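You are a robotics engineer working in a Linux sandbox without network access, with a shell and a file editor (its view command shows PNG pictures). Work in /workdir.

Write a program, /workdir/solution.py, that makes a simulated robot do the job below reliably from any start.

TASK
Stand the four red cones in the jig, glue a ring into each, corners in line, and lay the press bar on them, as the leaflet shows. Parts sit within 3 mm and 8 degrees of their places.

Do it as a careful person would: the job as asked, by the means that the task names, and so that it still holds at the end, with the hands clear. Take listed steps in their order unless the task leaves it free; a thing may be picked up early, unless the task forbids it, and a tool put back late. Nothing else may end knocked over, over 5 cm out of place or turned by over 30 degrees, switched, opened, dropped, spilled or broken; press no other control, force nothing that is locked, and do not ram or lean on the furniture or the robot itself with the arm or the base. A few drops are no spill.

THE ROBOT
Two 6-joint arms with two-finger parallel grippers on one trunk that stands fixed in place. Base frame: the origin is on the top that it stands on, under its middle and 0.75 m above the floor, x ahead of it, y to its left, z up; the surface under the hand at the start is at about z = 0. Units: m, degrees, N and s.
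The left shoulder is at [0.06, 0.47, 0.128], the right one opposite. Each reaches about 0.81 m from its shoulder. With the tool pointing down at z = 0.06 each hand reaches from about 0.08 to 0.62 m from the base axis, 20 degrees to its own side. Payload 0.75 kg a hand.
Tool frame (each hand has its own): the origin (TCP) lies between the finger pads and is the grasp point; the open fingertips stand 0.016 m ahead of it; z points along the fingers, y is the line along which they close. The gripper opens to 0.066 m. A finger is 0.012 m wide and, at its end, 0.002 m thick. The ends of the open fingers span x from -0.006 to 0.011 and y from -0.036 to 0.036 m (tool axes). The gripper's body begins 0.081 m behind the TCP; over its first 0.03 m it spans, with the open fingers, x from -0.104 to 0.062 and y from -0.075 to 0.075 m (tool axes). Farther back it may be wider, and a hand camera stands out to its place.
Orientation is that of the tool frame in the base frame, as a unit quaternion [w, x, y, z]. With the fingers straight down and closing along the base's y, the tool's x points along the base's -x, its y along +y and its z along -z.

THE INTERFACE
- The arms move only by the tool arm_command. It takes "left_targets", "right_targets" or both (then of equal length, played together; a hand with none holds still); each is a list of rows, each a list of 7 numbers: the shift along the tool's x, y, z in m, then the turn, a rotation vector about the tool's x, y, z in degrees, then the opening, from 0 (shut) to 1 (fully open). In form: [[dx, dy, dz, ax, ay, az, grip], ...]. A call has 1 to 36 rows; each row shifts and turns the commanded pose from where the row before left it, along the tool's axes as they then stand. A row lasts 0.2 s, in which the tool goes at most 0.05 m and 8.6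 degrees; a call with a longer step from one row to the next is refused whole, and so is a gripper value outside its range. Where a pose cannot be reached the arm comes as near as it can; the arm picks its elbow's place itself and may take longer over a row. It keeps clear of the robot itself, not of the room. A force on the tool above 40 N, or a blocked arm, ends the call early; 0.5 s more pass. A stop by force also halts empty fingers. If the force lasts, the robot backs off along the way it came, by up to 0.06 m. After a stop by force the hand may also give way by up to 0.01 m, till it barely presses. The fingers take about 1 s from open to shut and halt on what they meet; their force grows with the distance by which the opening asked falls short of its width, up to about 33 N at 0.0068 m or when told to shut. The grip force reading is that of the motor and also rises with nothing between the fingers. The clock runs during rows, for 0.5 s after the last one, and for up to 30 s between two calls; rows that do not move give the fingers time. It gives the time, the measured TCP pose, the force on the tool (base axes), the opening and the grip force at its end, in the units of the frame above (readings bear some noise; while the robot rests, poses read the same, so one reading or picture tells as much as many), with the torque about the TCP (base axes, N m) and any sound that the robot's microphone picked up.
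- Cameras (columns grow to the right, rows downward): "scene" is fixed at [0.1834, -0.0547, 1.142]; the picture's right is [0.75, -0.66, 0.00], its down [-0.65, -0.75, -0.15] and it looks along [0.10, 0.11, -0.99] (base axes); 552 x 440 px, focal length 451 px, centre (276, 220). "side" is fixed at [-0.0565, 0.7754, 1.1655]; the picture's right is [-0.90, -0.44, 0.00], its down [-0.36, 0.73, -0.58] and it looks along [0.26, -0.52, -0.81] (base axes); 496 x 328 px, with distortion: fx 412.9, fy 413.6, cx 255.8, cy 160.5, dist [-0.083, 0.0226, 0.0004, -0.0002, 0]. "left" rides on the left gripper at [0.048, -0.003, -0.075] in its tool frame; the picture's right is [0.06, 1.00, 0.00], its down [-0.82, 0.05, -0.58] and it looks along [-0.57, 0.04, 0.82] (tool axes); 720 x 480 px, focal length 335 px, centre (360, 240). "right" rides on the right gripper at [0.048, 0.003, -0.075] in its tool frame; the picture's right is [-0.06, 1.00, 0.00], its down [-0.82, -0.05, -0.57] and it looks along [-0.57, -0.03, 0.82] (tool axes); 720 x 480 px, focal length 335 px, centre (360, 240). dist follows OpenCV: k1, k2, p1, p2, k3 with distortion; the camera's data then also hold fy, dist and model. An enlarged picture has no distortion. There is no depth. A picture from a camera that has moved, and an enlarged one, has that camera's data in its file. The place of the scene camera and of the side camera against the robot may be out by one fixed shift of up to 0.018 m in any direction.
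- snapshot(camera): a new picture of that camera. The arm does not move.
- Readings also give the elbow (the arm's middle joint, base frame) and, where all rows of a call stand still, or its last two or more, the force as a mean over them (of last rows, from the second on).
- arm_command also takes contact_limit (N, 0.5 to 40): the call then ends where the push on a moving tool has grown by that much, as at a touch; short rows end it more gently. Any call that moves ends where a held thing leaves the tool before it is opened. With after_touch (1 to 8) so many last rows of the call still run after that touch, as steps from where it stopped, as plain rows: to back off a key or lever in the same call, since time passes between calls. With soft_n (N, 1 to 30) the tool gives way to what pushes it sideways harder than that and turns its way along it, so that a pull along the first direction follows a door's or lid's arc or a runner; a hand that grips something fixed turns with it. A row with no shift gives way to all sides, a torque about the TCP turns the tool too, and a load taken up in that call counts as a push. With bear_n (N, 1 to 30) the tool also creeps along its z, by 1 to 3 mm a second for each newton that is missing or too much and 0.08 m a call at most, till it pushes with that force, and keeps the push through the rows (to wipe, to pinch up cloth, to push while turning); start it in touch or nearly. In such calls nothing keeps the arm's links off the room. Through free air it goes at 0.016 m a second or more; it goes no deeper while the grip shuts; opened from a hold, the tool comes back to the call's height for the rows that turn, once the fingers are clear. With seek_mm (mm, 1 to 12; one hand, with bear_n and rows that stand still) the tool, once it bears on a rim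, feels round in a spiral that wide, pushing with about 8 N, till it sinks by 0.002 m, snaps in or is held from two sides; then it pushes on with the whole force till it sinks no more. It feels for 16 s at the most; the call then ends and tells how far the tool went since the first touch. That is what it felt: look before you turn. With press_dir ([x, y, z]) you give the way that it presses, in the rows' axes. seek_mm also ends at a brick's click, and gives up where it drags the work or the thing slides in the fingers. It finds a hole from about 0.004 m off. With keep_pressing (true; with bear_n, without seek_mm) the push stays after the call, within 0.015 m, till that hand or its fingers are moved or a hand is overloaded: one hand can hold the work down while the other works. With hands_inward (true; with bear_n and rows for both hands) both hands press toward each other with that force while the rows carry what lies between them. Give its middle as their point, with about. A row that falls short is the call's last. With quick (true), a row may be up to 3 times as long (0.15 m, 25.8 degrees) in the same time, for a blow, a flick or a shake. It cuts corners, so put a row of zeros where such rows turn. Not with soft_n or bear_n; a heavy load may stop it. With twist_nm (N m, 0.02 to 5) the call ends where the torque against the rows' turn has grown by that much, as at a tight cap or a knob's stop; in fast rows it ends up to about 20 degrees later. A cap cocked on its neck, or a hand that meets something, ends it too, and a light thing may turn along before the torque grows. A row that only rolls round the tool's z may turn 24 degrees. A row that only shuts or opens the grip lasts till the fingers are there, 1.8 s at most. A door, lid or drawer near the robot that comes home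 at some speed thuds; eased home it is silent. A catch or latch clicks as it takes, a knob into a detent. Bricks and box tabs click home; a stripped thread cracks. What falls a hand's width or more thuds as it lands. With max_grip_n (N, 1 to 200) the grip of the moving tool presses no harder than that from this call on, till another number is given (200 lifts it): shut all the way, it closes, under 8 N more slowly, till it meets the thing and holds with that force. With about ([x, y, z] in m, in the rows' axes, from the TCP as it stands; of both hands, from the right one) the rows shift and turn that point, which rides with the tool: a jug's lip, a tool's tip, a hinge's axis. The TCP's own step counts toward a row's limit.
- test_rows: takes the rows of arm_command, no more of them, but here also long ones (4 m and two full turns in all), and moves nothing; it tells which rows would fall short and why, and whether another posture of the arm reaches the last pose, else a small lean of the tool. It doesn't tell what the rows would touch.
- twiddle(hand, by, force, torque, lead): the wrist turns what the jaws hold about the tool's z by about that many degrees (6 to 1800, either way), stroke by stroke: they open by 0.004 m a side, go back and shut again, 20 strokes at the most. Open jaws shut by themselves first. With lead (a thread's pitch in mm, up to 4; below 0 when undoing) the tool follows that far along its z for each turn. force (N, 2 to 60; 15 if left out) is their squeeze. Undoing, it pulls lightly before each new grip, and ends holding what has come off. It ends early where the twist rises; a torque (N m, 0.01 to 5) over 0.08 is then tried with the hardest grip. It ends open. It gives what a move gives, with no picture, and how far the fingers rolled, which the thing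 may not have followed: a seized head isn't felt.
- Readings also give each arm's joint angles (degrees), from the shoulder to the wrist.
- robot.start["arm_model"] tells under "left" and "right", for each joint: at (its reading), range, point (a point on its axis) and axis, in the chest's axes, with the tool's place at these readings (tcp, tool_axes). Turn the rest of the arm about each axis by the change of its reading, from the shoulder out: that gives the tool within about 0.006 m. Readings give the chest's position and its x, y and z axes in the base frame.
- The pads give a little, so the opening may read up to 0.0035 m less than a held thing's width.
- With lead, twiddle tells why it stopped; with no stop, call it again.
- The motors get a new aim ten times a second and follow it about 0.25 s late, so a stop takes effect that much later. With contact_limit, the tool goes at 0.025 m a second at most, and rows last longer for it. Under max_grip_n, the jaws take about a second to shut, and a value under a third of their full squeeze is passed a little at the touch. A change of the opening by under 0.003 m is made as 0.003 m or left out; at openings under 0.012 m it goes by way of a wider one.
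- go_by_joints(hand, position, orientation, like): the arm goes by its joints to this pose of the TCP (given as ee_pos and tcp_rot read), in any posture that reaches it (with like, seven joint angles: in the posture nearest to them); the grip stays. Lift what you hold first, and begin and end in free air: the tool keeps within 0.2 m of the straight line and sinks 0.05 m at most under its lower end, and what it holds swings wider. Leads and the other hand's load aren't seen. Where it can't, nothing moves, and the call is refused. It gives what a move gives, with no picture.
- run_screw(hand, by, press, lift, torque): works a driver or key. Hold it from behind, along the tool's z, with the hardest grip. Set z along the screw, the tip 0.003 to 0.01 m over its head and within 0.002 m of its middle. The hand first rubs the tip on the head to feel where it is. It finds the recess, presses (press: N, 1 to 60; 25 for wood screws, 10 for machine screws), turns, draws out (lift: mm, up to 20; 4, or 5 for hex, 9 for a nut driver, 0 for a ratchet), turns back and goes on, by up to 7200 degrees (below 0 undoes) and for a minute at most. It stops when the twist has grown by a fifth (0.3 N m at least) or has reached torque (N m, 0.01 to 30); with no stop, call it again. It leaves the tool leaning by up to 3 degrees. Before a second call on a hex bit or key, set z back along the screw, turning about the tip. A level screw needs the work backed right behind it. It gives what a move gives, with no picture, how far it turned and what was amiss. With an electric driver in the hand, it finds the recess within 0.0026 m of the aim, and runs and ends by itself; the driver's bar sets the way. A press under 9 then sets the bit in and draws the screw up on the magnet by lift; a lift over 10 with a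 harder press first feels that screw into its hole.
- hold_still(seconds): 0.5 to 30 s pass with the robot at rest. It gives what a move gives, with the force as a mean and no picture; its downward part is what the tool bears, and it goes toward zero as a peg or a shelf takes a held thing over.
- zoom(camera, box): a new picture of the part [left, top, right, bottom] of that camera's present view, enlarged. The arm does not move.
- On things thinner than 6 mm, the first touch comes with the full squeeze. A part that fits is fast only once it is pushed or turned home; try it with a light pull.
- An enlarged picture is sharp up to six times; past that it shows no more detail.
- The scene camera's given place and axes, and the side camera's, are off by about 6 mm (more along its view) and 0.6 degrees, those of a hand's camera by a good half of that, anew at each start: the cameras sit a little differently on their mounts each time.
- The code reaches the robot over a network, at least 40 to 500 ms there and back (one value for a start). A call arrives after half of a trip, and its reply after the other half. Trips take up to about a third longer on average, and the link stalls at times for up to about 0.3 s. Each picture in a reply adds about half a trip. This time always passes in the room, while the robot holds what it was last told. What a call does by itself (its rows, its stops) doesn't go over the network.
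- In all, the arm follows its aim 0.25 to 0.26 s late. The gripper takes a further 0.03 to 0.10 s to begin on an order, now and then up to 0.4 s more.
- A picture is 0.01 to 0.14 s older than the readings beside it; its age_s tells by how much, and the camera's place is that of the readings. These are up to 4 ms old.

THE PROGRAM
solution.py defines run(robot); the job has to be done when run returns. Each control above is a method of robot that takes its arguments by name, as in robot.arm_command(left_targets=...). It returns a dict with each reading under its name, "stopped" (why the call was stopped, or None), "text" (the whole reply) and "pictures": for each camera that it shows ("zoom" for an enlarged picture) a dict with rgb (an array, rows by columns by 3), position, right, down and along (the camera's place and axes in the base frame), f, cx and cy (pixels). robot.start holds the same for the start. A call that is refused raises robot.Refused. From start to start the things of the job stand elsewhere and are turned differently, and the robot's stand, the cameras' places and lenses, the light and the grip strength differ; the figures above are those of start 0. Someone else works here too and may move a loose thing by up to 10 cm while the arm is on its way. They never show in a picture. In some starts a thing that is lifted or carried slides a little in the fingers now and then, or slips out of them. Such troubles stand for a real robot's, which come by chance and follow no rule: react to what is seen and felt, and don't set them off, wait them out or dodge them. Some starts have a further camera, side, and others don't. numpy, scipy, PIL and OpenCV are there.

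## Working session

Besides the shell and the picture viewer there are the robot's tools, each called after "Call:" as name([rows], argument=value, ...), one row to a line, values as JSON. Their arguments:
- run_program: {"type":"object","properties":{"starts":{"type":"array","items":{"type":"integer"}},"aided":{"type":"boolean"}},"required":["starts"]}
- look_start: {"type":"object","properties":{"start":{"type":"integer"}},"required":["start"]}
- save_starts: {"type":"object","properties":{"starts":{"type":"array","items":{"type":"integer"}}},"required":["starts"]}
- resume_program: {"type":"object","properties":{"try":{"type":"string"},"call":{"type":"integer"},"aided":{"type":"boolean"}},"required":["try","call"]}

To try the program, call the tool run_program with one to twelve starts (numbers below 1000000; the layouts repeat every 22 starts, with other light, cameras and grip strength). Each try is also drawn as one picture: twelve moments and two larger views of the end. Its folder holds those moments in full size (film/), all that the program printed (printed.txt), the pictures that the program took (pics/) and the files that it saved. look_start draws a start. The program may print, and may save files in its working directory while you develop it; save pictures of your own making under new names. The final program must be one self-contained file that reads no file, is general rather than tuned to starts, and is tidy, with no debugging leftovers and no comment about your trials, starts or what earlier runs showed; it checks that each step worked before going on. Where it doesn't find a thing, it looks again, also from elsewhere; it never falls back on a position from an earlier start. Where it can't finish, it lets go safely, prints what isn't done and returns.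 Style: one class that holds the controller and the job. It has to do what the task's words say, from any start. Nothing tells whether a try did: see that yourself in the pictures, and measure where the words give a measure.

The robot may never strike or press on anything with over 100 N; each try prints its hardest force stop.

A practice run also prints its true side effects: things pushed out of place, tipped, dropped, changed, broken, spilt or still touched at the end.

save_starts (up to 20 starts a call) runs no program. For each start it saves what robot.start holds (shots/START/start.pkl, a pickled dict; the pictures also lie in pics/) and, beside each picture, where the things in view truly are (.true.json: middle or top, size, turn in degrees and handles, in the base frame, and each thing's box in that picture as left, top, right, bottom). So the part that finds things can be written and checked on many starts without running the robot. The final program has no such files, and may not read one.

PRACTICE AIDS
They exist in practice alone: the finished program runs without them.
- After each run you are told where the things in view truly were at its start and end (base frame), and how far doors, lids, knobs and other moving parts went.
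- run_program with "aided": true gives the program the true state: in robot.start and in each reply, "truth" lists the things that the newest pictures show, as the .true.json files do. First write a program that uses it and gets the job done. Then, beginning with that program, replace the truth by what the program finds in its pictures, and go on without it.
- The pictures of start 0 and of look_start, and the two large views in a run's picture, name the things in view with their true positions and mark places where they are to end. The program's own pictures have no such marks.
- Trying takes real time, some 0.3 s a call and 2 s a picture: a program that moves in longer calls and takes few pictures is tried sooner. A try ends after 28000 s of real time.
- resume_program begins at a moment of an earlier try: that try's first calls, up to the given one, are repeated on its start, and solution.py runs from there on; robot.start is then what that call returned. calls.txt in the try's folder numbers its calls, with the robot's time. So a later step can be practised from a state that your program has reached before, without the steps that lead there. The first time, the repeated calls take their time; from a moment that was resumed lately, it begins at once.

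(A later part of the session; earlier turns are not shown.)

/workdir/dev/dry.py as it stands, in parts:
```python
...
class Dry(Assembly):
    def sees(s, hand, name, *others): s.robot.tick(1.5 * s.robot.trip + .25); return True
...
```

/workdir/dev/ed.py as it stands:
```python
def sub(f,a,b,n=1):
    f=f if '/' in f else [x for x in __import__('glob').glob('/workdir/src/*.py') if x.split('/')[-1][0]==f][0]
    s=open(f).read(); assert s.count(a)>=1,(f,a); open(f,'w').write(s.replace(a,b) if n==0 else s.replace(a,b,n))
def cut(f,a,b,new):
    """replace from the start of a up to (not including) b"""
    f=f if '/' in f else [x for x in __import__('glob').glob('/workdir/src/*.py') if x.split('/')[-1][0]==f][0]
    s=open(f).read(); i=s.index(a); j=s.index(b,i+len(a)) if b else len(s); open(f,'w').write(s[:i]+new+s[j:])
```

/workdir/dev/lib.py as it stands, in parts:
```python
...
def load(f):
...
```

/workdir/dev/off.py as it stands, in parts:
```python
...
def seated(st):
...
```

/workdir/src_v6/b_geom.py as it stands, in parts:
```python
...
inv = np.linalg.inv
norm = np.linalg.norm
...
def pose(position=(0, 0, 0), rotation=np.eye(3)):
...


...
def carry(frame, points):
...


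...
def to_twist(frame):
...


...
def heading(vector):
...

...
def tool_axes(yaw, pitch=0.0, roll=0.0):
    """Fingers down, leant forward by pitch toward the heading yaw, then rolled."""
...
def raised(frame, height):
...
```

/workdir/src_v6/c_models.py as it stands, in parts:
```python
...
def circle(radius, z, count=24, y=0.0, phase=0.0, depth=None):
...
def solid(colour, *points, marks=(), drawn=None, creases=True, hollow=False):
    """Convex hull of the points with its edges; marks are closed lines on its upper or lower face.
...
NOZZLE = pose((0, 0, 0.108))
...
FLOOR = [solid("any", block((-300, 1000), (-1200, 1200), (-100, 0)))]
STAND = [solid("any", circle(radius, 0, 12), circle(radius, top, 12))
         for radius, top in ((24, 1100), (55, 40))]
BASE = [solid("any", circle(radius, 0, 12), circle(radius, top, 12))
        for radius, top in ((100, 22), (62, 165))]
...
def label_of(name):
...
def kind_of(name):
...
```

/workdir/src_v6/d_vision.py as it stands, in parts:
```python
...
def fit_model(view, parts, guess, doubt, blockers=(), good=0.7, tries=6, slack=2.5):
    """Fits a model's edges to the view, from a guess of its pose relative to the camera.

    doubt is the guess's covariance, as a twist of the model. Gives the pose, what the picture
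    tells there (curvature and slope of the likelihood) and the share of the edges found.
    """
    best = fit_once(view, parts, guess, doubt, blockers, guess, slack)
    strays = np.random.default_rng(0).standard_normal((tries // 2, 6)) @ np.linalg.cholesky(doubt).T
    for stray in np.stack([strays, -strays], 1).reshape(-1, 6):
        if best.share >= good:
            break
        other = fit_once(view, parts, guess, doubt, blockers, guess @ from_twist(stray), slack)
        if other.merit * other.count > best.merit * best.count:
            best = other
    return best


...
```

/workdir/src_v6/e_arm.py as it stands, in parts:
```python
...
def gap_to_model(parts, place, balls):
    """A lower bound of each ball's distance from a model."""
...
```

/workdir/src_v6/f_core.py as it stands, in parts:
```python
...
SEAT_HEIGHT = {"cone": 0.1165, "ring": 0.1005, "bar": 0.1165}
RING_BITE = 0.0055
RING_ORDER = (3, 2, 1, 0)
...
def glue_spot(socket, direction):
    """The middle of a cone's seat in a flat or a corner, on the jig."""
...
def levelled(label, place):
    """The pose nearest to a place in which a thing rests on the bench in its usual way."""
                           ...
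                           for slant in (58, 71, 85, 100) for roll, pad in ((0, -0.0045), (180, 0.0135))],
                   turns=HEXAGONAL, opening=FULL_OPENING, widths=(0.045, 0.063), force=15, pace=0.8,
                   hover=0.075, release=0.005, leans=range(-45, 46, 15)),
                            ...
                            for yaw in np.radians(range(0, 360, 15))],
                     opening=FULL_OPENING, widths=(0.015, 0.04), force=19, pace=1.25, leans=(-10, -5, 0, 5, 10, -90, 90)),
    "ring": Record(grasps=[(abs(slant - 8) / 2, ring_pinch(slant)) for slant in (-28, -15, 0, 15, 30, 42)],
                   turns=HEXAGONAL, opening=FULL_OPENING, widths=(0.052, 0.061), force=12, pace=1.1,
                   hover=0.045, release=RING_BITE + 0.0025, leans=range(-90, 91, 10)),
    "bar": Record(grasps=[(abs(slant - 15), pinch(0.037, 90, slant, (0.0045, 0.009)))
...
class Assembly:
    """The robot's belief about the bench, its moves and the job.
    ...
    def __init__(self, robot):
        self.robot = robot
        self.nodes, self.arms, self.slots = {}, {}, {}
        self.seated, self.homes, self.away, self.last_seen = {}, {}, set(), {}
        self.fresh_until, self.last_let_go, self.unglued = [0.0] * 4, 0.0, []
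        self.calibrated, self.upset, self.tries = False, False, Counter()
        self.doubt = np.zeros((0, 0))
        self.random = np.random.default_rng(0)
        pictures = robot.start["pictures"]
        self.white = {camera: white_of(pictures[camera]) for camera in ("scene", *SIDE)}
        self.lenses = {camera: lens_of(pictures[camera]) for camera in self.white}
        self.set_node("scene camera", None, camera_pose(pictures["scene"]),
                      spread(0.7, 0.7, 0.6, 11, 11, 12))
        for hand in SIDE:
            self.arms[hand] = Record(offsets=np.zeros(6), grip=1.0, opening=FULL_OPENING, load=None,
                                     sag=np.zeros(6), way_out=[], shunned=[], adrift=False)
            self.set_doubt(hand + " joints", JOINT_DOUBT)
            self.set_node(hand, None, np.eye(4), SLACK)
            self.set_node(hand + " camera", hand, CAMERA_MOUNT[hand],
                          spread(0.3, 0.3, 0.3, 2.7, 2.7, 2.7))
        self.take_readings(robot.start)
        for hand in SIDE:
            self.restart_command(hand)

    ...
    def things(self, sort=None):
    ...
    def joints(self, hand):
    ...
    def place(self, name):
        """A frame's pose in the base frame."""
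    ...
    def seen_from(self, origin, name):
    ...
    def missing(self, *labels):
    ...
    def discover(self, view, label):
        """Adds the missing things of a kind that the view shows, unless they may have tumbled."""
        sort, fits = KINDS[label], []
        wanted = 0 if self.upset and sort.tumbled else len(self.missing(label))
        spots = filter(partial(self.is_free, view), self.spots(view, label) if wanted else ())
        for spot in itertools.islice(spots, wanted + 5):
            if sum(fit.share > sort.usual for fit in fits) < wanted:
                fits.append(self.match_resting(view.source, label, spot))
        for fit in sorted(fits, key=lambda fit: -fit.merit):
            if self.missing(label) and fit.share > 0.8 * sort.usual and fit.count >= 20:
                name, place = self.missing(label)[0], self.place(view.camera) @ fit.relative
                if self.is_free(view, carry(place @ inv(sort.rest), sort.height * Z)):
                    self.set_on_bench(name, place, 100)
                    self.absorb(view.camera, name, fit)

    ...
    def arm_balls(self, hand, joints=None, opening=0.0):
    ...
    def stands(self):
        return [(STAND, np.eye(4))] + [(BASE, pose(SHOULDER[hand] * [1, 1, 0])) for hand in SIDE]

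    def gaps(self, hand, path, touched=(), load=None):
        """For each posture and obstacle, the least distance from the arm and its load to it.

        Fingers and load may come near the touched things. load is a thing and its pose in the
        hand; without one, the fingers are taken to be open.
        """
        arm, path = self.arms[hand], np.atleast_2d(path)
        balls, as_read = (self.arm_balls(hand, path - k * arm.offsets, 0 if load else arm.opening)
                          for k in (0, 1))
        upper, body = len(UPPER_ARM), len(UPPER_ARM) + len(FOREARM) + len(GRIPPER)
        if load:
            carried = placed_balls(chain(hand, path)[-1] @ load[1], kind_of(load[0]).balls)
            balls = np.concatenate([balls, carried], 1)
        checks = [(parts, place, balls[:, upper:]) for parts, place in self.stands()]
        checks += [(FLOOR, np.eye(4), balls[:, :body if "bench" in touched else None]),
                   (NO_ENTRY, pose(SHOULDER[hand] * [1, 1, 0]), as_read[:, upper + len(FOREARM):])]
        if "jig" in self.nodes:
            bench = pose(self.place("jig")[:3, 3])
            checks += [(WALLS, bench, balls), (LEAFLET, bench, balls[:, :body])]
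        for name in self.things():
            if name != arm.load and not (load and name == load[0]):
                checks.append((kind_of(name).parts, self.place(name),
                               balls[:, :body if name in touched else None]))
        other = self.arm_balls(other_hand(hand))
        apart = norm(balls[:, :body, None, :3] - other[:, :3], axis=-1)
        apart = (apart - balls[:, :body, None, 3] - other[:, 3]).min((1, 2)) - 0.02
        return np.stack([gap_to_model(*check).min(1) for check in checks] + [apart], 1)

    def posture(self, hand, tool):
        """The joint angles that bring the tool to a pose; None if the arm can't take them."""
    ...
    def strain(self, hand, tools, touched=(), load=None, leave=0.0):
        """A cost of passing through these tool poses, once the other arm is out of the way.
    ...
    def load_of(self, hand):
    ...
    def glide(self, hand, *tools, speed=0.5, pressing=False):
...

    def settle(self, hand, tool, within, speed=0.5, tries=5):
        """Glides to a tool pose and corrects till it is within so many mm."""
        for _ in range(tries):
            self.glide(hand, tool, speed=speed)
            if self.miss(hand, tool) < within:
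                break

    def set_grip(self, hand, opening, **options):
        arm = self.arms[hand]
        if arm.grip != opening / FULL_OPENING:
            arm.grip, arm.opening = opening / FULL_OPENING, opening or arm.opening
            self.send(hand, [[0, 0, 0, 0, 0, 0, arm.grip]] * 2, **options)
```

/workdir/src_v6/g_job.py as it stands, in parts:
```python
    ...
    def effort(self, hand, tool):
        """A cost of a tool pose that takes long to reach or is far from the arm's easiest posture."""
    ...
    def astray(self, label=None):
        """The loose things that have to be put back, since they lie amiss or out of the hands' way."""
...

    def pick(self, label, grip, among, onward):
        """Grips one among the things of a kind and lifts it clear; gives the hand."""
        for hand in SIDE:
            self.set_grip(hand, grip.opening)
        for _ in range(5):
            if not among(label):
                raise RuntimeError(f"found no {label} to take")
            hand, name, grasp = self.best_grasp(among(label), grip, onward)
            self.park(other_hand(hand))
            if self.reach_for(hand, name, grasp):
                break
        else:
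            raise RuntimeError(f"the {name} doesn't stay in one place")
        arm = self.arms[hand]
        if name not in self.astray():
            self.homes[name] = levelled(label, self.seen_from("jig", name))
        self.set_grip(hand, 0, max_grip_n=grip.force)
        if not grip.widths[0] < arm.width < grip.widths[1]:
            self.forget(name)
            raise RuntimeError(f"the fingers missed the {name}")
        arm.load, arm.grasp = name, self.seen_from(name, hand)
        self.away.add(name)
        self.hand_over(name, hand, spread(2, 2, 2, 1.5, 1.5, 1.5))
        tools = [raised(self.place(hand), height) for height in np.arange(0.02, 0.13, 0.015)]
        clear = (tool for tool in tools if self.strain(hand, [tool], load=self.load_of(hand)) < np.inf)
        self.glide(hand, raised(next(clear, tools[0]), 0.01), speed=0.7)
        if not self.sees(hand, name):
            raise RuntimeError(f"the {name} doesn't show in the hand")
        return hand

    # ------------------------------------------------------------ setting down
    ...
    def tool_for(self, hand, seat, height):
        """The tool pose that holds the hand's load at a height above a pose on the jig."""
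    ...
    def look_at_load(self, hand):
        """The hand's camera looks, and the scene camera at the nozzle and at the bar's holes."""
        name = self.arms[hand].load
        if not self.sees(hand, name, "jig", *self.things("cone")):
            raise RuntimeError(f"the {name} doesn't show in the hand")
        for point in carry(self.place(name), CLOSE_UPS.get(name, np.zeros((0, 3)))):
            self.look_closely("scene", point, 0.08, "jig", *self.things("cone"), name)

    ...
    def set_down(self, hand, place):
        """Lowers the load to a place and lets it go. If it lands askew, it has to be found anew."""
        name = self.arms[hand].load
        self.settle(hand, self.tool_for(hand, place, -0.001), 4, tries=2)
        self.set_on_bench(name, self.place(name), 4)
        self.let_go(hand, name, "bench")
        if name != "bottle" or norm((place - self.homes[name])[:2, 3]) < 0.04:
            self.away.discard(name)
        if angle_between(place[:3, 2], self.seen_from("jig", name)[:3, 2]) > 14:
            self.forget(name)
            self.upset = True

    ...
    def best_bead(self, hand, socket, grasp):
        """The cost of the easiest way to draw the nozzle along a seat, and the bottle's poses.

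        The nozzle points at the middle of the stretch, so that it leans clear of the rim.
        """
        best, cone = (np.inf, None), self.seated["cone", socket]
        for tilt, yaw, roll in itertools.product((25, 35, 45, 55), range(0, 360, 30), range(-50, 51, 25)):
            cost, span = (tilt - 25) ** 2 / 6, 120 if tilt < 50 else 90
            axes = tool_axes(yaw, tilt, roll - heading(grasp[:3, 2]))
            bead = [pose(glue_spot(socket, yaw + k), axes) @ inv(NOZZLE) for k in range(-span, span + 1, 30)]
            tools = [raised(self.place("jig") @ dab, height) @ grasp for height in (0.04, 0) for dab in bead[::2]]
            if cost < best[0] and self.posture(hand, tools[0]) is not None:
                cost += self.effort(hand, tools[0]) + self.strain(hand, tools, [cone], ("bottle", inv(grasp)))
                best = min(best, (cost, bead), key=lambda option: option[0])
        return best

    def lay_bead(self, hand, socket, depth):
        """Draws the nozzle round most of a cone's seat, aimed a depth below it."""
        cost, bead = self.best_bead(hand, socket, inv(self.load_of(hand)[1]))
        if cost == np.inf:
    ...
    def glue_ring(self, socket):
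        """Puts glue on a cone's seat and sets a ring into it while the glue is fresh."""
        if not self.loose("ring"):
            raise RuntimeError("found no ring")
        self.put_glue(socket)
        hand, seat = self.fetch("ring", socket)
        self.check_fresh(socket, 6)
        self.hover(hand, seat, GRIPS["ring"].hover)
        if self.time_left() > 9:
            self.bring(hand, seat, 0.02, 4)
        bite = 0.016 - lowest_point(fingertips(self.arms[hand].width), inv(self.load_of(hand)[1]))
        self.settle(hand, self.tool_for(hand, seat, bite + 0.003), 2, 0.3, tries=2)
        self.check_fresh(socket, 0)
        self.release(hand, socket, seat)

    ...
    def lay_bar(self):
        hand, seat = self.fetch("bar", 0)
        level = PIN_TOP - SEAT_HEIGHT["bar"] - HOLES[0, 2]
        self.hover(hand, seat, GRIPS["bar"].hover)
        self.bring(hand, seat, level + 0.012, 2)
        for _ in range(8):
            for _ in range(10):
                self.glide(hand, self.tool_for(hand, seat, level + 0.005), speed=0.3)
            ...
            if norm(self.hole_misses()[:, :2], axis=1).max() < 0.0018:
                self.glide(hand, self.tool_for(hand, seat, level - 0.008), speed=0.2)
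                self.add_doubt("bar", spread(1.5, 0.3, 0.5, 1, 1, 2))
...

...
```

```bash
cd /workdir; for s in 34 33; do echo start $s; ./lg 044_start$s 200 | grep -E 'grasp .* bottle| rest |== set_down|grip .*19|FOUND|FORGET|TROUBLE' | awk '/ rest /{l=$0;next} /set_down/{print l} {print}' | cut -c1-150 | head -50; done
```

```text
start 34
[118 156s] grasp right bottle [483.24 -289.31 0.02] head 52 slant 68 on thing 68 at 48 tips 34 cpu 9.3
[126 184s] grip right 0 {'max_grip_n': 19} 0.0206 18.8
[139 210s] rest right bottle c133 [-0. -0. 13. 1. 4. -0.] cpu 0.0
[140 210s] == set_down ['right']
[160 236s] grasp right bottle [484. -291.89 0.] head 48 slant 68 on thing 68 at 48 tips 34 cpu 5.3
[167 253s] grip right 0 {'max_grip_n': 19} 0.02 18.9
[180 278s] rest right bottle c122 [0. -0. -0. -1. 1. -0.] cpu 0.0
[181 278s] == set_down ['right']
[204 304s] grasp right bottle [486.16 -291.28 0.] head 48 slant 68 on thing 68 at 48 tips 34 cpu 5.4
[211 322s] grip right 0 {'max_grip_n': 19} 0.02 18.9
[227 353s] rest right bottle c129 [0. -0. -0. -1. 1. 0.] cpu 0.0
[228 353s] == set_down ['right']
[250 380s] grasp right bottle [490.07 -290.74 0.] head 48 slant 68 on thing 68 at 48 tips 34 cpu 7.4
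[257 400s] grip right 0 {'max_grip_n': 19} 0.0197 17.0
[272 430s] rest right bottle c169 [0. -0. 1. 0. 1. 0.] cpu 0.0
[273 430s] == set_down ['right']
start 33
[106 147s] grasp right bottle [364.97 -282.73 0.06] head 85 slant 68 on thing 68 at 48 tips 34 cpu 5.7
[114 173s] grip right 0 {'max_grip_n': 19} 0.0211 17.2
[127 200s] rest right bottle c32 [0. 0. -0. -1. -1. 0.] cpu 0.0
[128 200s] == set_down ['right']
[148 227s] grasp right bottle [367.94 -282.85 0.] head 70 slant 68 on thing 68 at 48 tips 34 cpu 5.0
[155 244s] grip right 0 {'max_grip_n': 19} 0.0207 16.8
[172 275s] rest right bottle c15 [0. 0. -12. 10. -1. 0.] cpu 0.0
[173 275s] == set_down ['right']
[185 297s] FORGET ring 1
[185 297s] !! TROUBLE the ring 1 slipped out of the fingers
[208 352s] rest right ring 1 c474 [80. 1. -0. 2. 15. 30.] cpu 0.1
[208 352s] == set_down ['right']
[210 355s] FORGET ring 1
[217 363s] grasp right bottle [372.91 -272.78 0.] head 75 slant 68 on thing 68 at 48 tips 34 cpu 5.9
[225 388s] grip right 0 {'max_grip_n': 19} 0.0205 16.3
[239 417s] rest right bottle c18 [0. 0. 3. 1. -2. 0.] cpu 0.0
[240 417s] == set_down ['right']
[261 445s] grasp right bottle [375.26 -270.62 0.] head 82 slant 68 on thing 68 at 48 tips 34 cpu 5.8
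[269 465s] grip right 0 {'max_grip_n': 19} 0.0209 17.2
[281 490s] rest right bottle c34 [-0. 0. 3. 1. -2. 0.] cpu 0.0
[282 490s] == set_down ['right']
[303 519s] grasp right bottle [377.84 -266.71 0.] head 73 slant 68 on thing 68 at 48 tips 34 cpu 7.7
[310 539s] grip right 0 {'max_grip_n': 19} 0.0205 17.1
[322 565s] rest right bottle c80 [0. 0. -5. 5. -2. 0.] cpu 0.0
[323 565s] == set_down ['right']
```

```bash
cd /workdir; cat > dev/held.py <<'E'
import glob,re,sys,numpy as np
out=[]
for pat in sys.argv[1:]:
  for f in sorted(glob.glob(f'runs/{pat}*/log.txt')):
    prev=None
    for l in open(f):
        m=re.match(r'\[(\d+) .* AT (\w+).* miss ([\d.]+)',l)
        if m:
            n,k,miss=int(m[1]),m[2],float(m[3])
            if prev and prev[0]==n-1 and prev[1]==k:
                out.append(miss)
                if miss>6 and prev[2]>4: print(f.split('/')[1],n,k,prev[2],miss)
            prev=n,k,miss
print(len(out),np.percentile(out,[50,90,99]))
E
python3 dev/held.py 039 041 044 | tail -60
```

```text
039_start1 49 cone 4.3 6.9
039_start11 136 bottle 4.2 9.0
039_start15 173 bottle 5.4 6.2
039_start20 159 bottle 5.7 7.4
039_start20 161 bottle 5.2 8.6
039_start20 215 bottle 9.9 6.2
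039_start20 216 bottle 6.2 9.2
039_start8 48 cone 4.4 6.9
039_start8 158 bottle 6.7 6.2
039_start8 159 bottle 6.2 8.7
039_start8 178 ring 5.2 7.6
039_start8 210 bottle 4.4 6.2
041_start11 181 bottle 13.3 12.2
041_start20 160 bottle 8.2 8.0
041_start20 179 ring 4.1 6.3
041_start22 189 bottle 12.1 11.5
041_start22 190 bottle 11.5 48.7
041_start23 133 bottle 13.1 14.3
041_start23 134 bottle 14.3 9.1
041_start25 165 ring 5.6 9.0
044_start11 133 bottle 10.7 12.6
044_start11 134 bottle 12.6 12.6
044_start11 135 bottle 12.6 11.7
044_start11 136 bottle 11.7 11.4
044_start11 140 bottle 25.4 27.4
044_start11 216 bottle 8.6 8.7
044_start30 154 ring 4.7 6.3
044_start31 156 bottle 6.3 6.3
044_start35 140 bottle 12.0 11.5
044_start35 141 bottle 11.5 10.3
044_start36 54 cone 7.1 6.6
044_start36 55 cone 6.6 6.2
044_start36 60 cone 11.4 8.7
044_start37 118 cone 44.0 43.9
044_start37 278 cone 8.6 6.3
044_start37 280 cone 5.9 6.8
044_start37 281 cone 6.8 6.4
044_start37 294 cone 25.3 25.8
044_start37 295 cone 25.8 26.0
044_start37 296 cone 26.0 26.0
826 [ 2.2   5.15 12.6 ]
```

```bash
cd /workdir; ./lg 044_start35 170 | sed -n '/^\[13[3-9]/,/^\[146/p' | grep -E 'AT |fit .*bottle|GLUE|==' ; echo; ./lg 041_start22 170 | sed -n '/^\[18[3-9]/,/^\[194/p' | grep -E 'AT |fit .*bottle|GLUE|==| q '; echo;  ./lg 041_start23 170 | sed -n '/^\[12[6-9]/,/^\[138/p' | grep -E 'AT |fit .*bottle|GLUE|=='; echo;  ./lg 044_start36 170 | sed -n '/^\[5[0-9]/,/^\[66/p' | grep -E 'AT |SEAT|==| q '
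```

```text
[134 250s] fit right bottle sh 0.82 n 135 odd 0 d [-0.1 0.1 0.3 -0.2 -0.3 -0.1] local [1.1 -112.2 -0.3 45.2 -0.1 16.7] 
[136 254s] AT bottle [12.48 21.88 8.23] rot [-175.56 -1.26 38.7] miss 1.8 F [-1.3, -11.5, 0.9]
[137 254s] fit right bottle sh 0.81 n 135 odd 0 d [0. -0. 0.1 -0.1 -0. -0.] local [1. -112.2 -0.2 45.3 -0.1 16.6] 
[139 258s] AT bottle [13.24 23.75 5.89] rot [-174.72 -1.4 36.99] miss 12.0 F [-5.0, -3.4, 8.6]
[140 260s] AT bottle [13.14 23.82 5.88] rot [-174.64 -1.88 37.63] miss 11.5 F [-5.0, -5.1, 11.6]
[141 267s] AT bottle [11.45 -23.18 -13.58] rot [174.84 2.52 -40.67] miss 10.3 F [-1.8, -8.9, 1.2]
[143 274s] fit right bottle sh 0.70 n 123 odd 29 d [2.7 -5.2 -2.1 2. 1.5 0.2] local [5. -117.4 1. 44.4 1.3 18.3] 
[144 274s] GLUE 3 area 50 pic 144
[144 274s] == lay_bead ['right', 3]
[146 284s] fit right bottle sh 0.79 n 140 odd 0 d [-0.1 -0.5 1.4 0.5 0.1 -0.2] local [3.6 -117.9 1.8 44.3 1.4 18.8] 

[183 258s] r q [80. 49. 67. -115. 63. -41.] dq [0. -0.2 -0.2 0.3 0.1 -0.3] e [0.07 0.25 -0.09 -0.08 -0.02 -0.05] flip [0 0 0 0 0 0] mm [-0.8 0.8 -2.1] w 17.8
[183 258s] AT bottle [12.6 23.64 6.53] rot [-157.59 -58.33 34.99] miss 2.5 F [-0.3, -2.1, -2.6]
[184 259s] r q [80. 49. 67. -115. 63. -41.] dq [-0.1 -0.2 0.1 0.1 0. 0.1] e [0.06 0.19 -0.05 -0.07 -0.03 -0.08] flip [0 0 1 0 0 0] mm [-0.8 0.7 -1.7] w 17.8
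[184 259s] AT bottle [12.6 23.54 6.93] rot [-157.59 -58.33 34.99] miss 2.1 F [1.1, 1.4, -2.8]
[185 260s] r q [80. 49. 67. -115. 63. -41.] dq [-0.1 -0.2 0.1 0.1 0. 0.1] e [0.14 0.11 0. 0.39 0.04 -0.01] flip [0 0 0 0 0 1] mm [-1. 0. -2.2] w 17.8
[185 260s] AT bottle [12.03 23.09 6.63] rot [-157.27 -57.99 35.36] miss 2.6 F [0.7, -0.2, -2.7]
[186 260s] fit right bottle sh 0.82 n 142 odd 0 d [0. 0.1 0.8 -0.3 -0. -0.] local [8.4 -119.7 -7. 47.7 -1.6 18.4] truth err [5.21 -1.74 0.37] yaw -149.0 tilt 155 
[188 263s] r q [80. 50. 67. -116. 63. -39.] dq [-0.3 0.9 0.8 -1.9 0.1 2.6] e [-0.07 -0.45 -0.9 0.06 0.14 -0.35] flip [-1 1 0 -1 0 0] mm [1.2 0.6 11.2] w 17.8
[188 263s] AT bottle [14.86 24.68 6.56] rot [-156.8 -57.9 33.61] miss 12.1 F [-0.1, 1.4, 2.1]
[189 264s] r q [80. 50. 68. -118. 63. -39.] dq [0.1 0.4 0.9 -0.1 -0.1 0.4] e [0.11 -0.41 -0.13 -1.5 0.18 -0.18] flip [1 0 0 0 -1 0] mm [-2.8 2.3 9.6] w 17.8
[189 264s] AT bottle [11.88 25.19 4.4] rot [-157.89 -59.42 32.78] miss 11.5 F [1.3, 7.5, 7.4]
[190 270s] r q [83. 41. 85. -121. 66. -30.] dq [-1.2 -7.7 16.7 -2.9 3.1 8.9] e [4.23 -0.68 0.82 0.02 -0.04 -0.44] flip [-1 0 -1 0 0 -1] mm [-42.9 15.8 1.8] w 17.8
[190 270s] AT bottle [-28.08 -11.52 -3.64] rot [-156.41 -64.2 35.69] miss 48.7 F [-14.3, -12.0, 4.4]
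[191 277s] r q [10. -3. 149. 106. 43. -140.] dq [-74.1 -43.4 63.5 226.9 -22.2 -110.3] e [0.36 -1.06 0.15 0.18 -0.62 0.19] flip [0 0 1 1 0 0] mm [-0.1 0.4 4.1] w 17.3
[192 277s] fit right bottle sh 0.88 n 146 odd 47 d [-0.7 5.9 -5.4 -3. -0.3 0.9] local [13.7 -113.3 -10.3 48.4 -1.4 15.4] truth err [3.32 -0.98 0.49] yaw -119.0 tilt 7 
[193 277s] GLUE 3 area 243 pic 193
[193 277s] == set_down ['right']
[194 282s] r q [4. 11. 149. 110. 58. -157.] dq [-5. 14.2 0. 4.2 14.2 -17.9] e [-0.42 -0.12 -0.07 -0.58 0.46 0.82] flip [0 0 -1 0 1 0] mm [0.2 -0.9 1.7] w 17.3

[127 188s] fit right bottle sh 0.78 n 126 odd 0 d [0.1 -0. -0.2 0.2 0. -0.2] local [-141.7 -19.3 93.9 43. -0.7 18.2] truth err [2.53 -1.36 1.35] yaw -175.0 tilt 156 
[129 192s] AT bottle [12.59 23.4 8.65] rot [20.8 -153.91 -4.63] miss 1.1 F [-1.4, -11.0, -0.3]
[130 192s] fit right bottle sh 0.76 n 123 odd 2 d [-0.1 1. -0.7 -0.2 0. -0.] local [-142.1 -20.2 92.4 43. -0.8 18.2] truth err [0.94 -1.39 1.78] yaw -174.0 tilt 156 
[132 195s] AT bottle [11.04 24.95 7.46] rot [21.78 -154.05 -6.08] miss 13.1 F [-4.4, -13.2, 6.6]
[133 197s] AT bottle [11.49 25.25 7.47] rot [21.73 -155.22 -6.31] miss 14.3 F [-6.0, -8.5, 14.3]
[134 204s] AT bottle [15.28 -25.56 -13.54] rot [20.73 -153.29 -3.73] miss 9.1 F [-0.9, -9.2, 1.1]
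[136 211s] fit right bottle sh 0.78 n 132 odd 83 d [-4.7 7.1 3.1 -1.1 -1.8 -0.2] local [-152.2 -19.8 85. 42.6 0.6 19.6] truth err [-0.61 -0.95 -0.27] yaw -86.0 tilt 8 
[137 211s] GLUE 3 area 26 pic 137
[137 211s] == lay_bead ['right', 3]

[51 66s] l q [-82. 45. 52. 34. 36. -41.] dq [-63.5 34.7 -60.9 39.3 -35.8 -23.2] e [0.14 0.57 -0.68 -0.61 1.05 1.03] flip [1 0 1 0 -1 0] mm [2.2 0.9 -4.6] w 54.8
[53 70s] l q [-81. 46. 57. 43. 29. -51.] dq [-0.1 2.1 4.5 7.2 -6.1 -8.9] e [0.4 -0.19 0.43 1.9 -0.69 -1.28] flip [-1 1 0 0 0 0] mm [5.9 0.6 2.3] w 54.5
[53 70s] AT cone 3 [5.39 1.1 32.42] rot [-0.08 -1.08 -59.77] miss 7.1 F [1.7, -2.2, 3.8]
[54 70s] l q [-81. 47. 57. 42. 29. -51.] dq [-0.4 0.2 -0.5 -1.9 0.7 1.3] e [0.43 -0. 0.37 0.82 -0.19 -0.74] flip [0 0 -1 -1 1 1] mm [5.7 1.9 -1.7] w 54.1
[54 70s] AT cone 3 [5.67 1.95 28.33] rot [0.12 -0.17 -59.46] miss 6.6 F [2.3, 7.0, 1.6]
[55 72s] l q [-81. 47. 56. 40. 30. -49.] dq [-0.4 0. -0.4 -0.8 0.2 0.7] e [0.38 0.23 -0.15 -0.85 0.44 0.82] flip [0 0 0 0 0 0] mm [4.1 1.8 -3.4] w 51.2
[55 72s] AT cone 3 [4.34 1.5 26.52] rot [0.47 0.55 -59.62] miss 6.2 F [2.1, 8.9, 1.2]
[56 73s] l q [-81. 47. 56. 40. 30. -49.] dq [-0.4 -0.2 0.1 0.8 -0.4 -0.8] e [0.38 0.25 -0.21 -1.18 0.4 1.06] flip [0 -1 1 1 -1 -1] mm [3.7 1.6 -3.4] w 50.8
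[56 73s] AT cone 3 [3.98 1.23 26.52] rot [0.37 0.67 -59.7] miss 5.8 F [4.6, -1.5, -1.5]
[57 74s] l q [-82. 47. 56. 41. 29. -50.] dq [-0.4 -0.2 0.2 1.2 -0.4 -1.1] e [0.26 0.23 0.05 0.45 -0.53 -0.11] flip [0 0 0 0 0 0] mm [2.7 -0.4 -1.7] w 50.5
[57 74s] AT cone 3 [2.59 -0.25 28.27] rot [0.05 -0.33 -60.12] miss 3.5 F [5.0, -9.7, -1.9]
[59 79s] l q [-82. 51. 41. 23. 44. -34.] dq [1.3 4.5 -15.5 -18. 15.2 17.4] e [-0.99 -0.23 0.05 0.41 0.11 -0.9] flip [1 1 -1 -1 1 1] mm [-11. -2.3 2.6] w 50.2
[59 79s] AT cone 3 [-8.59 -3.62 35.88] rot [-0.34 -0.4 -60.33] miss 11.4 F [-2.1, 14.0, -1.5]
[60 80s] l q [-81. 51. 41. 23. 44. -33.] dq [0.8 -0.3 1.5 -0.3 -0.8 0.3] e [-0.52 0.32 -1.02 -0.48 0.28 0.8] flip [0 -1 1 0 -1 0] mm [-6.8 -3.5 2.7] w 50.2
[60 80s] AT cone 3 [-6.81 -3.37 32.85] rot [-0.13 -0.23 -60.93] miss 8.7 F [1.5, -11.5, 0.9]
[61 81s] l q [-81. 51. 43. 23. 43. -34.] dq [0.5 -0.3 1.1 0.5 -0.3 -0.8] e [-0.25 0.37 0.03 0.13 -0.02 -0.33] flip [0 0 0 1 0 -1] mm [-2.8 -0.6 -4.6] w 50.2
[61 81s] AT cone 3 [-2.62 -0.73 25.46] rot [0.19 0.26 -60.05] miss 5.5 F [1.7, -12.9, 0.0]
[62 82s] l q [-81. 51. 43. 23. 43. -34.] dq [0.2 -0.4 0. -0.1 -0. 0.3] e [-0.13 0.17 0.38 -0.3 -0.21 -0.03] flip [0 0 0 -1 0 1] mm [-2.5 0.1 -4.8] w 50.2
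[62 82s] AT cone 3 [-2.23 -0.08 25.19] rot [0.08 0.49 -60.17] miss 5.7 F [1.7, -15.1, -0.8]
[63 83s] l q [-81. 51. 43. 23. 43. -34.] dq [0.1 -0.2 -0.4 0.3 0.2 0.] e [0.01 -0.4 0.48 0.26 -0.09 0.13] flip [0 0 -1 1 1 0] mm [0.4 1.1 1.7] w 50.2
[63 83s] AT cone 3 [0.29 1.02 31.76] rot [0.26 -0.26 -60.13] miss 2.4 F [1.8, -8.0, -1.8]
[65 85s] l q [-81. 51. 46. 25. 40. -36.] dq [0.3 1.3 2.2 0.9 -3.3 -1.6] e [0.03 -0.83 0.28 0.3 -0.37 -0.55] flip [0 1 1 0 -1 -1] mm [0.7 -0.5 9.2] w 50.2
[65 85s] AT cone 3 [0.96 -0.04 14.65] rot [-0.91 -0.62 -59.79] miss 10.4 F [0.2, -2.0, 2.0]
[66 86s] l q [-81. 52. 46. 24. 40. -36.] dq [-0.1 0.8 -0.1 -0.2 0.3 0.5] e [0.08 -0.27 0.21 -0.17 -0.08 0.] flip [0 0 -1 -1 1 1] mm [0.5 0.4 1.7] w 50.2
```

```bash
cd /workdir; ./lg 044_start35 200 | sed -n '/^\[12[6-9]/,/^\[142/p' | grep -E ' q | bead|fit .*jig' | tail -22; ls runs/044_start35/pics | grep -E '^13[3-9]'; python3 - <<'E'
import cv2,numpy as np,glob
fs=sorted(glob.glob('/workdir/runs/044_start35/pics/13[78]_*.png')); print(fs)
ims=[cv2.imread(f) for f in fs]
h=480
ims=[cv2.resize(i,(int(i.shape[1]*h/i.shape[0]),h)) for i in ims]
cv2.imwrite('/tmp/a.png',np.hstack(ims))
E
```

```text
[126 232s] r q [-21. 31. 107. 55. 91. -143.] dq [4.5 -0.9 4.6 2.8 -4.1 -2.4] e [-0.27 0.02 -0.09 -0.13 0.34 0.36] flip [1 -1 0 0 0 0] mm [-0.5 -1.8 0.7] w 66.1
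[128 235s] r q [-16. 31. 109. 58. 88. -145.] dq [4.3 0.5 2.5 2.3 -3.6 -1.7] e [0.16 0.01 -0.21 -0.07 0.19 -0.04] flip [0 1 0 0 0 0] mm [0.3 0.8 0.7] w 66.1
[131 240s] r q [-16. 27. 109. 58. 90. -141.] dq [0. -4.3 -0.1 -0.1 2.3 3.7] e [0.06 0.3 -0.29 -0.37 0.2 0.53] flip [0 -1 -1 -1 1 1] mm [-0.3 -0.3 -1.3] w 19.8
[132 240s] bead r s3 c230 az180 t25 h-0 cpu 0.7
[133 250s] r q [87. 45. 64. -88. 86. -73.] dq [103.4 17.4 -45.9 -145.7 -3.8 68.4] e [-0.57 0.15 1.08 0.02 -0.33 -0.94] flip [0 1 0 0 -1 0] mm [5.2 -3. -7.4] w 19.8
[135 250s] fit scene jig sh 0.72 n 97 odd 2 d [0. 0. -0. -0.1 -0. 0.2] local 
[136 254s] r q [83. 53. 52. -89. 83. -76.] dq [-3.6 7.7 -12.6 -1. -3.7 -2.6] e [0.1 -0.06 0.28 -0.08 0.37 0.17] flip [-1 0 0 0 0 -1] mm [-1. -1.2 -0.3] w 19.8
[138 254s] fit scene jig sh 0.74 n 39 odd 1 d [0. 0. 0. -0.1 -0. 0.] local 
[139 258s] r q [83. 53. 52. -90. 83. -74.] dq [-0.1 1. 0.5 -0.2 -0.5 1.6] e [0.13 -0.36 -0.67 -0.79 0.78 0.2] flip [0 0 1 0 0 1] mm [-1.1 -0.5 10.8] w 19.6
[140 260s] r q [83. 53. 52. -90. 83. -74.] dq [-0.1 0.4 0.7 0.8 -0.8 -0.2] e [0.09 -0.69 -0.27 -0.49 0.32 0.23] flip [0 0 0 1 0 -1] mm [-0.8 -0.3 10.6] w 19.6
[141 267s] r q [83. 43. 73. -90. 81. -64.] dq [-0.8 -9.8 20.9 -1.2 -1. 10.] e [0.16 0.44 0.15 0.76 -0.96 -0.14] flip [0 0 -1 -1 0 0] mm [-1.7 2.5 -8.8] w 20.0
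[142 274s] r q [-16. 26. 108. 58. 89. -140.] dq [-98.4 -16.8 36. 147.8 8.9 -76.7] e [0.19 -0.33 -0.84 0.71 -0.97 0.77] flip [0 0 1 1 1 0] mm [8.2 0.1 3.] w 20.0
133_left.json
133_left.png
136_left.json
136_left.png
139_left.json
139_left.png
[]Traceback (most recent call last):
  File "<stdin>", line 6, in <module>
    return _nx.concatenate(arrs, 1, dtype=dtype, casting=casting)
           ~~~~~~~~~~~~~~~^^^^^^^^^^^^^^^^^^^^^^^^^^^^^^^^^^^^^^^
ValueError: need at least one array to concatenate
```

View /tmp/a.png

```text
The path /tmp/a.png does not exist. Please provide a valid path.
```

```bash
cd /workdir; ls runs/044_start35/o13* runs/044_start35/o14[0-4]*; python3 - <<'E'
import cv2,numpy as np,glob
fs=sorted(glob.glob('/workdir/runs/044_start35/o13[78]_*.jpg')); print(fs)
ims=[cv2.imread(f) for f in fs]
h=560
ims=[cv2.resize(i,(int(i.shape[1]*h/i.shape[0]),h)) for i in ims]
cv2.imwrite('/tmp/a.png',np.hstack(ims))
E
```

```text
runs/044_start35/o132_right.jpg
runs/044_start35/o134_right.jpg
runs/044_start35/o135_scene.jpg
runs/044_start35/o137_right.jpg
runs/044_start35/o138_scene.jpg
runs/044_start35/o143_right.jpg
runs/044_start35/o144_scene.jpg
['/workdir/runs/044_start35/o137_right.jpg', '/workdir/runs/044_start35/o138_scene.jpg']
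```

View /tmp/a.png

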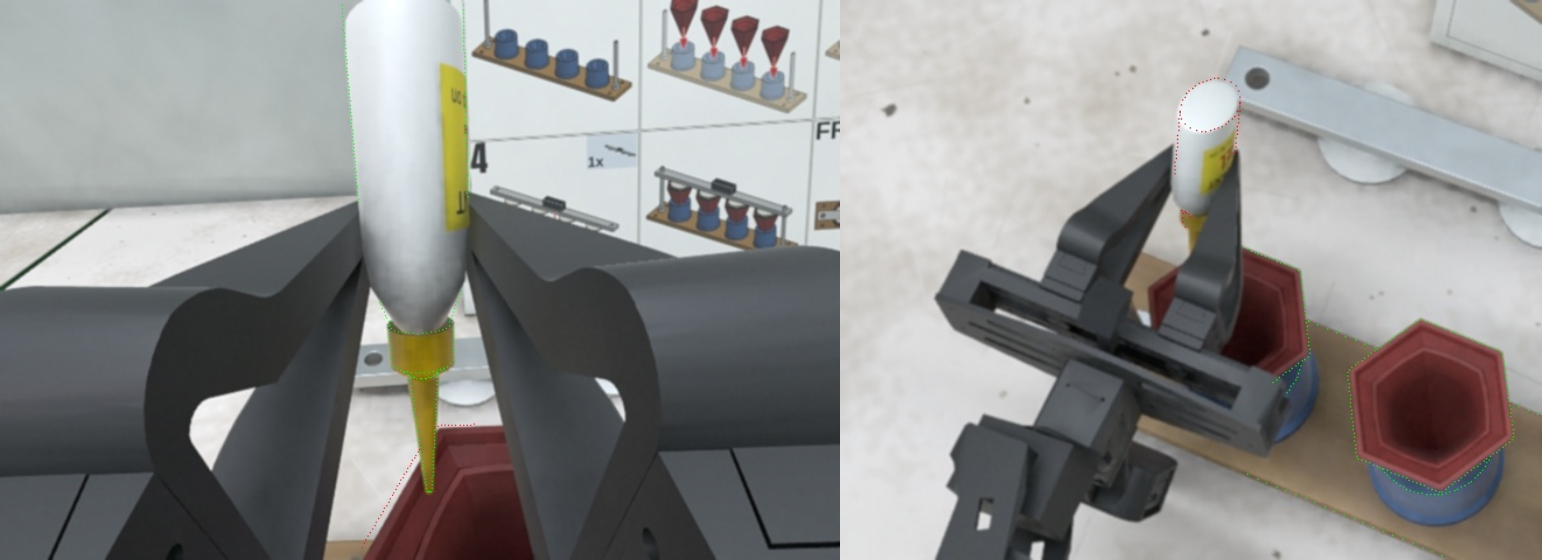

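```bash
cd /workdir; cat dev/off.py | head -40; cat > /tmp/g.py <<'E'
import sys,pickle,glob; sys.path.insert(0,'/workdir')
exec(''.join(open(f).read() for f in sorted(glob.glob('/workdir/src/*.py'))))
np.set_printoptions(precision=1,suppress=True,linewidth=200)
for cp,sock in (('runs/044_start35/cp_132_pick.pkl',3),('runs/044_start11/cp_121_pick.pkl',3)):
    j=Assembly.__new__(Assembly); j.__dict__.update(pickle.load(open(cp,'rb')))
    hand='right'; g=inv(j.load_of(hand)[1])
    c,bead=j.best_bead(hand,sock,g); print(c,len(bead))
    for dab in bead:
        tool=j.place('jig')@dab@g; q=j.posture(hand,tool)
        balls=j.arm_balls(hand,q); out=[]
        for nm in j.things():
            if nm=='bottle': continue
            gp=gap_to_model(kind_of(nm).parts,j.place(nm),balls); k=gp.argmin()
            if gp[k]<0.02: out.append((nm,round(gp[k]*1e3,1),(carry(inv(tool),balls[k,:3])*1e3).round().tolist(),(carry(inv(j.place('jig')),balls[k,:3])*1e3).round().tolist()))
        print(out)
E
OMP_NUM_THREADS=1 python3 /tmp/g.py
```

```text
exec(open('/workdir/dev/lib.py').read())
import time
def truth_of(st):
    T={}
    for f in glob.glob(f'shots/{st}/pics/*true.json'):
        for t in json.load(open(f))['things']: T[(t['name'],*t['centre'])]=t
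    return list(T.values())
def job_of(st):
    S=pickle.load(open(f'shots/{st}/start.pkl','rb'));J=Assembly(Record(start=S));n={}
    T=truth_of(st);c=np.array([t['centre'] for t in T if 'cone' in t['name']])
    J.set_on_bench('jig',pose((c[:,0].min()+.013,c[:,1].min()-.308,0)),1)
    for t in T:
        k=[k for k in KINDS if k in t['name']]
        if not k: continue
        k=k[0];name=J.missing(k)[0]
        if k=='cone':
            R=turn((t['yaw']-90)*Z)@turn(71.3*Y);F=pose(t['centre']+R[:,2]*.0495,R)
        else: F=pose([*t['centre'][:2],0],turn((t['yaw']-(0 if k=='bottle' else 90))*Z))
        J.set_on_bench(name,F,1); J.homes[name]=J.seen_from("jig",name)
    for h in SIDE: J.arms[h].reading=PARKED.copy()
    return J
def seated(st):
    J=job_of(st)
    for k,n in enumerate(J.things('cone')): J.set_node(n,'jig',pose((0,SOCKET_Y[k],SEAT_HEIGHT["cone"])),SLACK); J.seated['cone',k]=n
    return J
229.73177493873385 9
[('jig', np.float64(5.6), [-7.0, -19.0, -50.0], [-10.0, 194.0, 161.0]), ('cone 4', np.float64(18.5), [-54.0, 15.0, -120.0], [-82.0, 159.0, 118.0])]
[('jig', np.float64(3.2), [-4.0, -17.0, -33.0], [-7.0, 199.0, 163.0])]
[('jig', np.float64(14.1), [-3.0, -15.0, -17.0], [-5.0, 189.0, 164.0])]
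[]
[]
[]
[]
[]
[('cone 4', np.float64(18.5), [-54.0, 15.0, -120.0], [-82.0, 110.0, 118.0])]
107.40160889019552 9
[]
[('jig', np.float64(19.3), [-2.0, -10.0, 6.0], [8.0, 185.0, 158.0])]
[]
[]
[]
[]
[]
[]
[]
```

```bash
cd /workdir; cat > /tmp/e.py <<'E'
exec(open('/workdir/dev/ed.py').read())
sub('c','''STAND = [solid("any", circle(radius, 0, 12), circle(radius, top, 12))
         for radius, top in ((24, 1100), (55, 40))]
''','''POLE = [solid("any", circle(24, 0, 12), circle(24, 1100, 12))]
FOOT = [solid("any", circle(55, 0, 12), circle(55, 40, 12))]
''')
sub('f','return [(STAND, np.eye(4))] + [(BASE','return [(FOOT, np.eye(4))] + [(BASE')
sub('f','for parts, place in self.stands()]\n        checks +=','for parts, place in self.stands() + [(POLE, np.eye(4))]]\n        checks +=')
sub('f','''            if self.missing(label) and fit.share > 0.8 * sort.usual and fit.count >= 20:''',
 '''            if self.missing(label) and fit.share > (1 if label == "jig" else 0.8) * sort.usual and fit.count >= 20:''')
sub('f','RING_BITE = 0.0055','RING_BITE = 0.007')
sub('f','release=RING_BITE + 0.0025','release=RING_BITE + 0.003')
cut('f','    def settle(','    def set_grip','''    def settle(self, hand, tool, within, speed=0.5, tries=5):
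        """Glides to a tool pose and corrects till it is within so many mm, unless it is held up."""
        miss = np.inf
        for _ in range(tries):
            self.glide(hand, tool, speed=speed)
            before, miss = miss, self.miss(hand, tool)
            if miss < within:
                break
            if miss > max(9, 0.85 * before):
                self.arms[hand].shunned.append(self.joints(hand))
                raise RuntimeError(f"something is in the {hand} hand's way")

''')
sub('g','''        self.settle(hand, self.tool_for(hand, place, -0.001), 4, tries=2)
''','''        tool = self.tool_for(hand, place, -0.001)
        self.glide(hand, tool)
        if self.miss(hand, tool) > 4:
            self.glide(hand, tool)
''')
sub('g','''        if name not in self.astray():
            self.homes[name] = levelled(label, self.seen_from("jig", name))
''','''        self.note_home(name)
''')
sub('g','''    def pick(self''','''    def note_home(self, name):
        """A thing's home is where it is first taken from, unless someone has moved it since."""
        here = levelled(label_of(name), self.seen_from("jig", name))
        moved = to_twist(inv(self.homes[name]) @ here)
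        if name not in self.astray() and (name not in self.handled or norm(moved) > 35):
            self.homes[name] = here
        self.handled.add(name)

    def check_hold(self, hand, *others):
        """Looks at the load, which must still be held by the part by which it was taken."""
        arm = self.arms[hand]
        if not self.sees(hand, arm.load, *others):
            raise RuntimeError(f"the {arm.load} doesn't show in the hand")
        if arm.width < arm.least_width:
            raise RuntimeError(f"the {arm.load} has slid too far in the fingers")

    def pick(self''')
sub('g','''        arm.load, arm.grasp = name, self.seen_from(name, hand)
''','''        arm.load, arm.grasp, arm.least_width = name, self.seen_from(name, hand), grip.widths[0]
''')
sub('g','''        if not self.sees(hand, name):
            raise RuntimeError(f"the {name} doesn't show in the hand")
        return hand
''','''        self.check_hold(hand)
        return hand
''')
sub('g','''        if not self.sees(hand, name, "jig", *self.things("cone")):
            raise RuntimeError(f"the {name} doesn't show in the hand")
''','''        self.check_hold(hand, "jig", *self.things("cone"))
''')
sub('f','self.seated, self.homes, self.away, self.last_seen = {}, {}, set(), {}','self.seated, self.homes, self.last_seen = {}, {}, {}\n        self.handled, self.away = set(), set()')
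sub('f','widths=(0.015, 0.04), force=19','widths=(0.0165, 0.04), force=19')
sub('f','widths=(0.045, 0.063), force=15','widths=(0.042, 0.063), force=15')
cut('g','        best, cone = (np.inf, None), self.seated["cone", socket]','        return best\n','''        best, cone = (np.inf, None), self.seated["cone", socket]
        for (first, last), tilt, yaw, roll in itertools.product(
                ((-120, 120), (-60, 120), (-120, 60)), (25, 35, 45, 55), range(0, 360, 30), range(-50, 51, 25)):
            arc = [yaw + k for k in range(first, last + 1, 30) if tilt < 50 or abs(k) <= 90]
            cost = (tilt - 25) ** 2 / 6 + 15 * (9 - len(arc))
            axes = tool_axes(yaw, tilt, roll - heading(grasp[:3, 2]))
            bead = [pose(glue_spot(socket, direction), axes) @ inv(NOZZLE) for direction in arc]
            tools = [self.place("jig") @ dab @ grasp for dab in bead]
            tools = [raised(tools[len(tools) // 2], 0.04), *tools, raised(tools[-1], 0.04)]
            if cost < best[0] and self.posture(hand, tools[0]) is not None:
                cost += self.effort(hand, tools[0])
                cost += self.strain(hand, tools, [cone], ("bottle", inv(grasp))) if cost < best[0] else 0
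                best = min(best, (cost, bead), key=lambda option: option[0])
''')
sub('g','self.tool_for(hand, seat, bite + 0.003), 2, 0.3, tries=2)','self.tool_for(hand, seat, max(bite, RING_BITE) + 0.003), 2, 0.3, tries=2)')
sub('g','level - 0.008), speed=0.2)','level - 0.011), speed=0.2)')
E
python3 /tmp/e.py; sed -i "s/for cp,sock in .*/for cp,sock in (('runs\/044_start35\/cp_132_pick.pkl',3),('runs\/044_start11\/cp_121_pick.pkl',3)):\n    import time; t0=time.time()/; s/print(c,len(bead))/print(c,len(bead),time.time()-t0)/" /tmp/g.py; OMP_NUM_THREADS=1 python3 /tmp/g.py; cat dev/dry.py | head -80
```

```text
189.49771570180127 7 1.9392495155334473
[('jig', np.float64(14.0), [-7.0, -19.0, -50.0], [-16.0, 190.0, 167.0])]
[]
[]
[]
[]
[]
[]
104.65067949758912 9 0.728804349899292
[]
[('jig', np.float64(19.3), [-2.0, -10.0, 6.0], [8.0, 185.0, 158.0])]
[]
[]
[]
[]
[]
[]
[]
exec(open('/workdir/dev/off.py').read())
PLAY[:] = 0
class Fake:
    class Refused(Exception): pass
    def __init__(s, trip): s.t = 0; s.trip = trip; s.cpu = time.process_time(); s.calls = 0
    def tick(s, dt):
        now = time.process_time(); s.t += dt + now - s.cpu; s.cpu = now; s.calls += 1
    def reply(s):
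        r = dict(time_s=s.t, stopped=None, text='')
        for h, a in s.J.arms.items():
            T = a.commanded_tool; x, y, z, w = Rotation.from_matrix(T[:3, :3]).as_quat()
            q = solve_arm(h, T)
            r.update({h + '_tcp_rot': [w, x, y, z], h + '_ee_pos': T[:3, 3], h + '_joint angles': np.insert(q * joint_signs(h), 2, 0), h + '_gripper_width': s.width[h]})
        return r
    def arm_command(s, left_targets=None, right_targets=None, **kw):
        h, rows = ('left', left_targets) if left_targets else ('right', right_targets)
        g = rows[-1][6]; w = g * .066 if g else {15: .055, 19: .021, 12: .057, 200: .0218}[kw.get('max_grip_n', s.force)]
        s.force = kw.get('max_grip_n', s.force)
        s.tick(.2 * len(rows) + .5 + s.trip + (1.0 if abs(w - s.width[h]) > .003 else 0)); s.width[h] = w
        return s.reply()
    def hold_still(s, seconds): s.tick(seconds + s.trip); return s.reply()
class Dry(Assembly):
    def sees(s, hand, name, *others): s.robot.tick(1.5 * s.robot.trip + .25); return True
    def look_closely(s, *a): s.robot.tick(1.5 * s.robot.trip + .25)
    def glue_on(s, k): s.robot.tick(1.5 * s.robot.trip + .25); return 999
    def survey(s): s.robot.tick(2)
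    def check_fresh(s, socket, needed):
        if not needed: s.ages.append(round(s.clock - s.fresh_until[socket] + OPEN_TIME))
    def route(s, hand, start, goal):
        t = time.process_time(); p = super().route(hand, start, goal); t = time.process_time() - t
        L = s.load_of(hand); T = chain(hand, p)[-1][:, :3, 3]; a, b = T[0], T[-1]; d = (b - a)[:2]
        k = np.clip((T - a)[:, :2] @ d / (d @ d + 1e-9), 0, 1)
        s.routes.append(Record(load=label_of(L[0]) if L else 'empty', rows=len(paced(hand, p, 1.2)), cpu=t, gap=s.gaps(hand, p, load=L).min() * 1e3, top=T[:, 2].max() * 1e3,
                               over=((abs(carry(inv(s.place('jig')), T[1:])[:, :2] - [.07, 0]) < [.12, .24]).all(1) * norm(np.diff(T, axis=0), axis=1)).sum() * 1e3, length=norm(np.diff(T, axis=0), axis=1).sum() * 1e3, side=norm((T - a)[:, :2] - k[:, None] * d, axis=1).max() * 1e3))
        if s.cases is not None: s.cases.append((pickle.dumps({k: v for k, v in s.__dict__.items() if k not in ('robot', 'cases', 'routes')}), hand, start, goal))
        return p
def dry(st, trip=.15, cases=None):
    J = job_of(st); J.__class__ = Dry; R = J.robot = Fake(trip); R.J = J; R.force = 15; R.width = {h: .066 for h in SIDE}
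    J.calibrated = True; J.ages = []; J.routes = []; J.cases = cases
    for h, a in J.arms.items(): a.reading = PARKED.copy(); a.tool = chain(h, PARKED)[-1]; J.restart_command(h)
    return J
def stats(routes):
    for k in ('empty', 'cone', 'bottle', 'ring', 'bar'):
        r = [x for x in routes if x.load == k]
        if r: print(f'  {k:6s} n {len(r):3d}', ' '.join(f"{f} {np.mean([getattr(x, f) for x in r]):.{f == 'cpu':d}f}/{(min if f == 'gap' else max)(getattr(x, f) for x in r):.{f == 'cpu':d}f}" for f in ('rows', 'cpu', 'gap', 'top', 'side', 'over', 'length')))
if __name__ == '__main__' and sys.argv[0].endswith('dry.py'):
    allr, cases = [], []
    for st in map(int, sys.argv[3:]):
        J = dry(st, float(sys.argv[2]), cases); t = time.process_time(); J.work(); allr += J.routes
        print(st, f'time {J.clock:.0f} calls {J.robot.calls} cpu {time.process_time() - t:.0f} ages', J.ages, flush=True)
    stats(allr); pickle.dump(cases, open(sys.argv[1], 'wb'))
```

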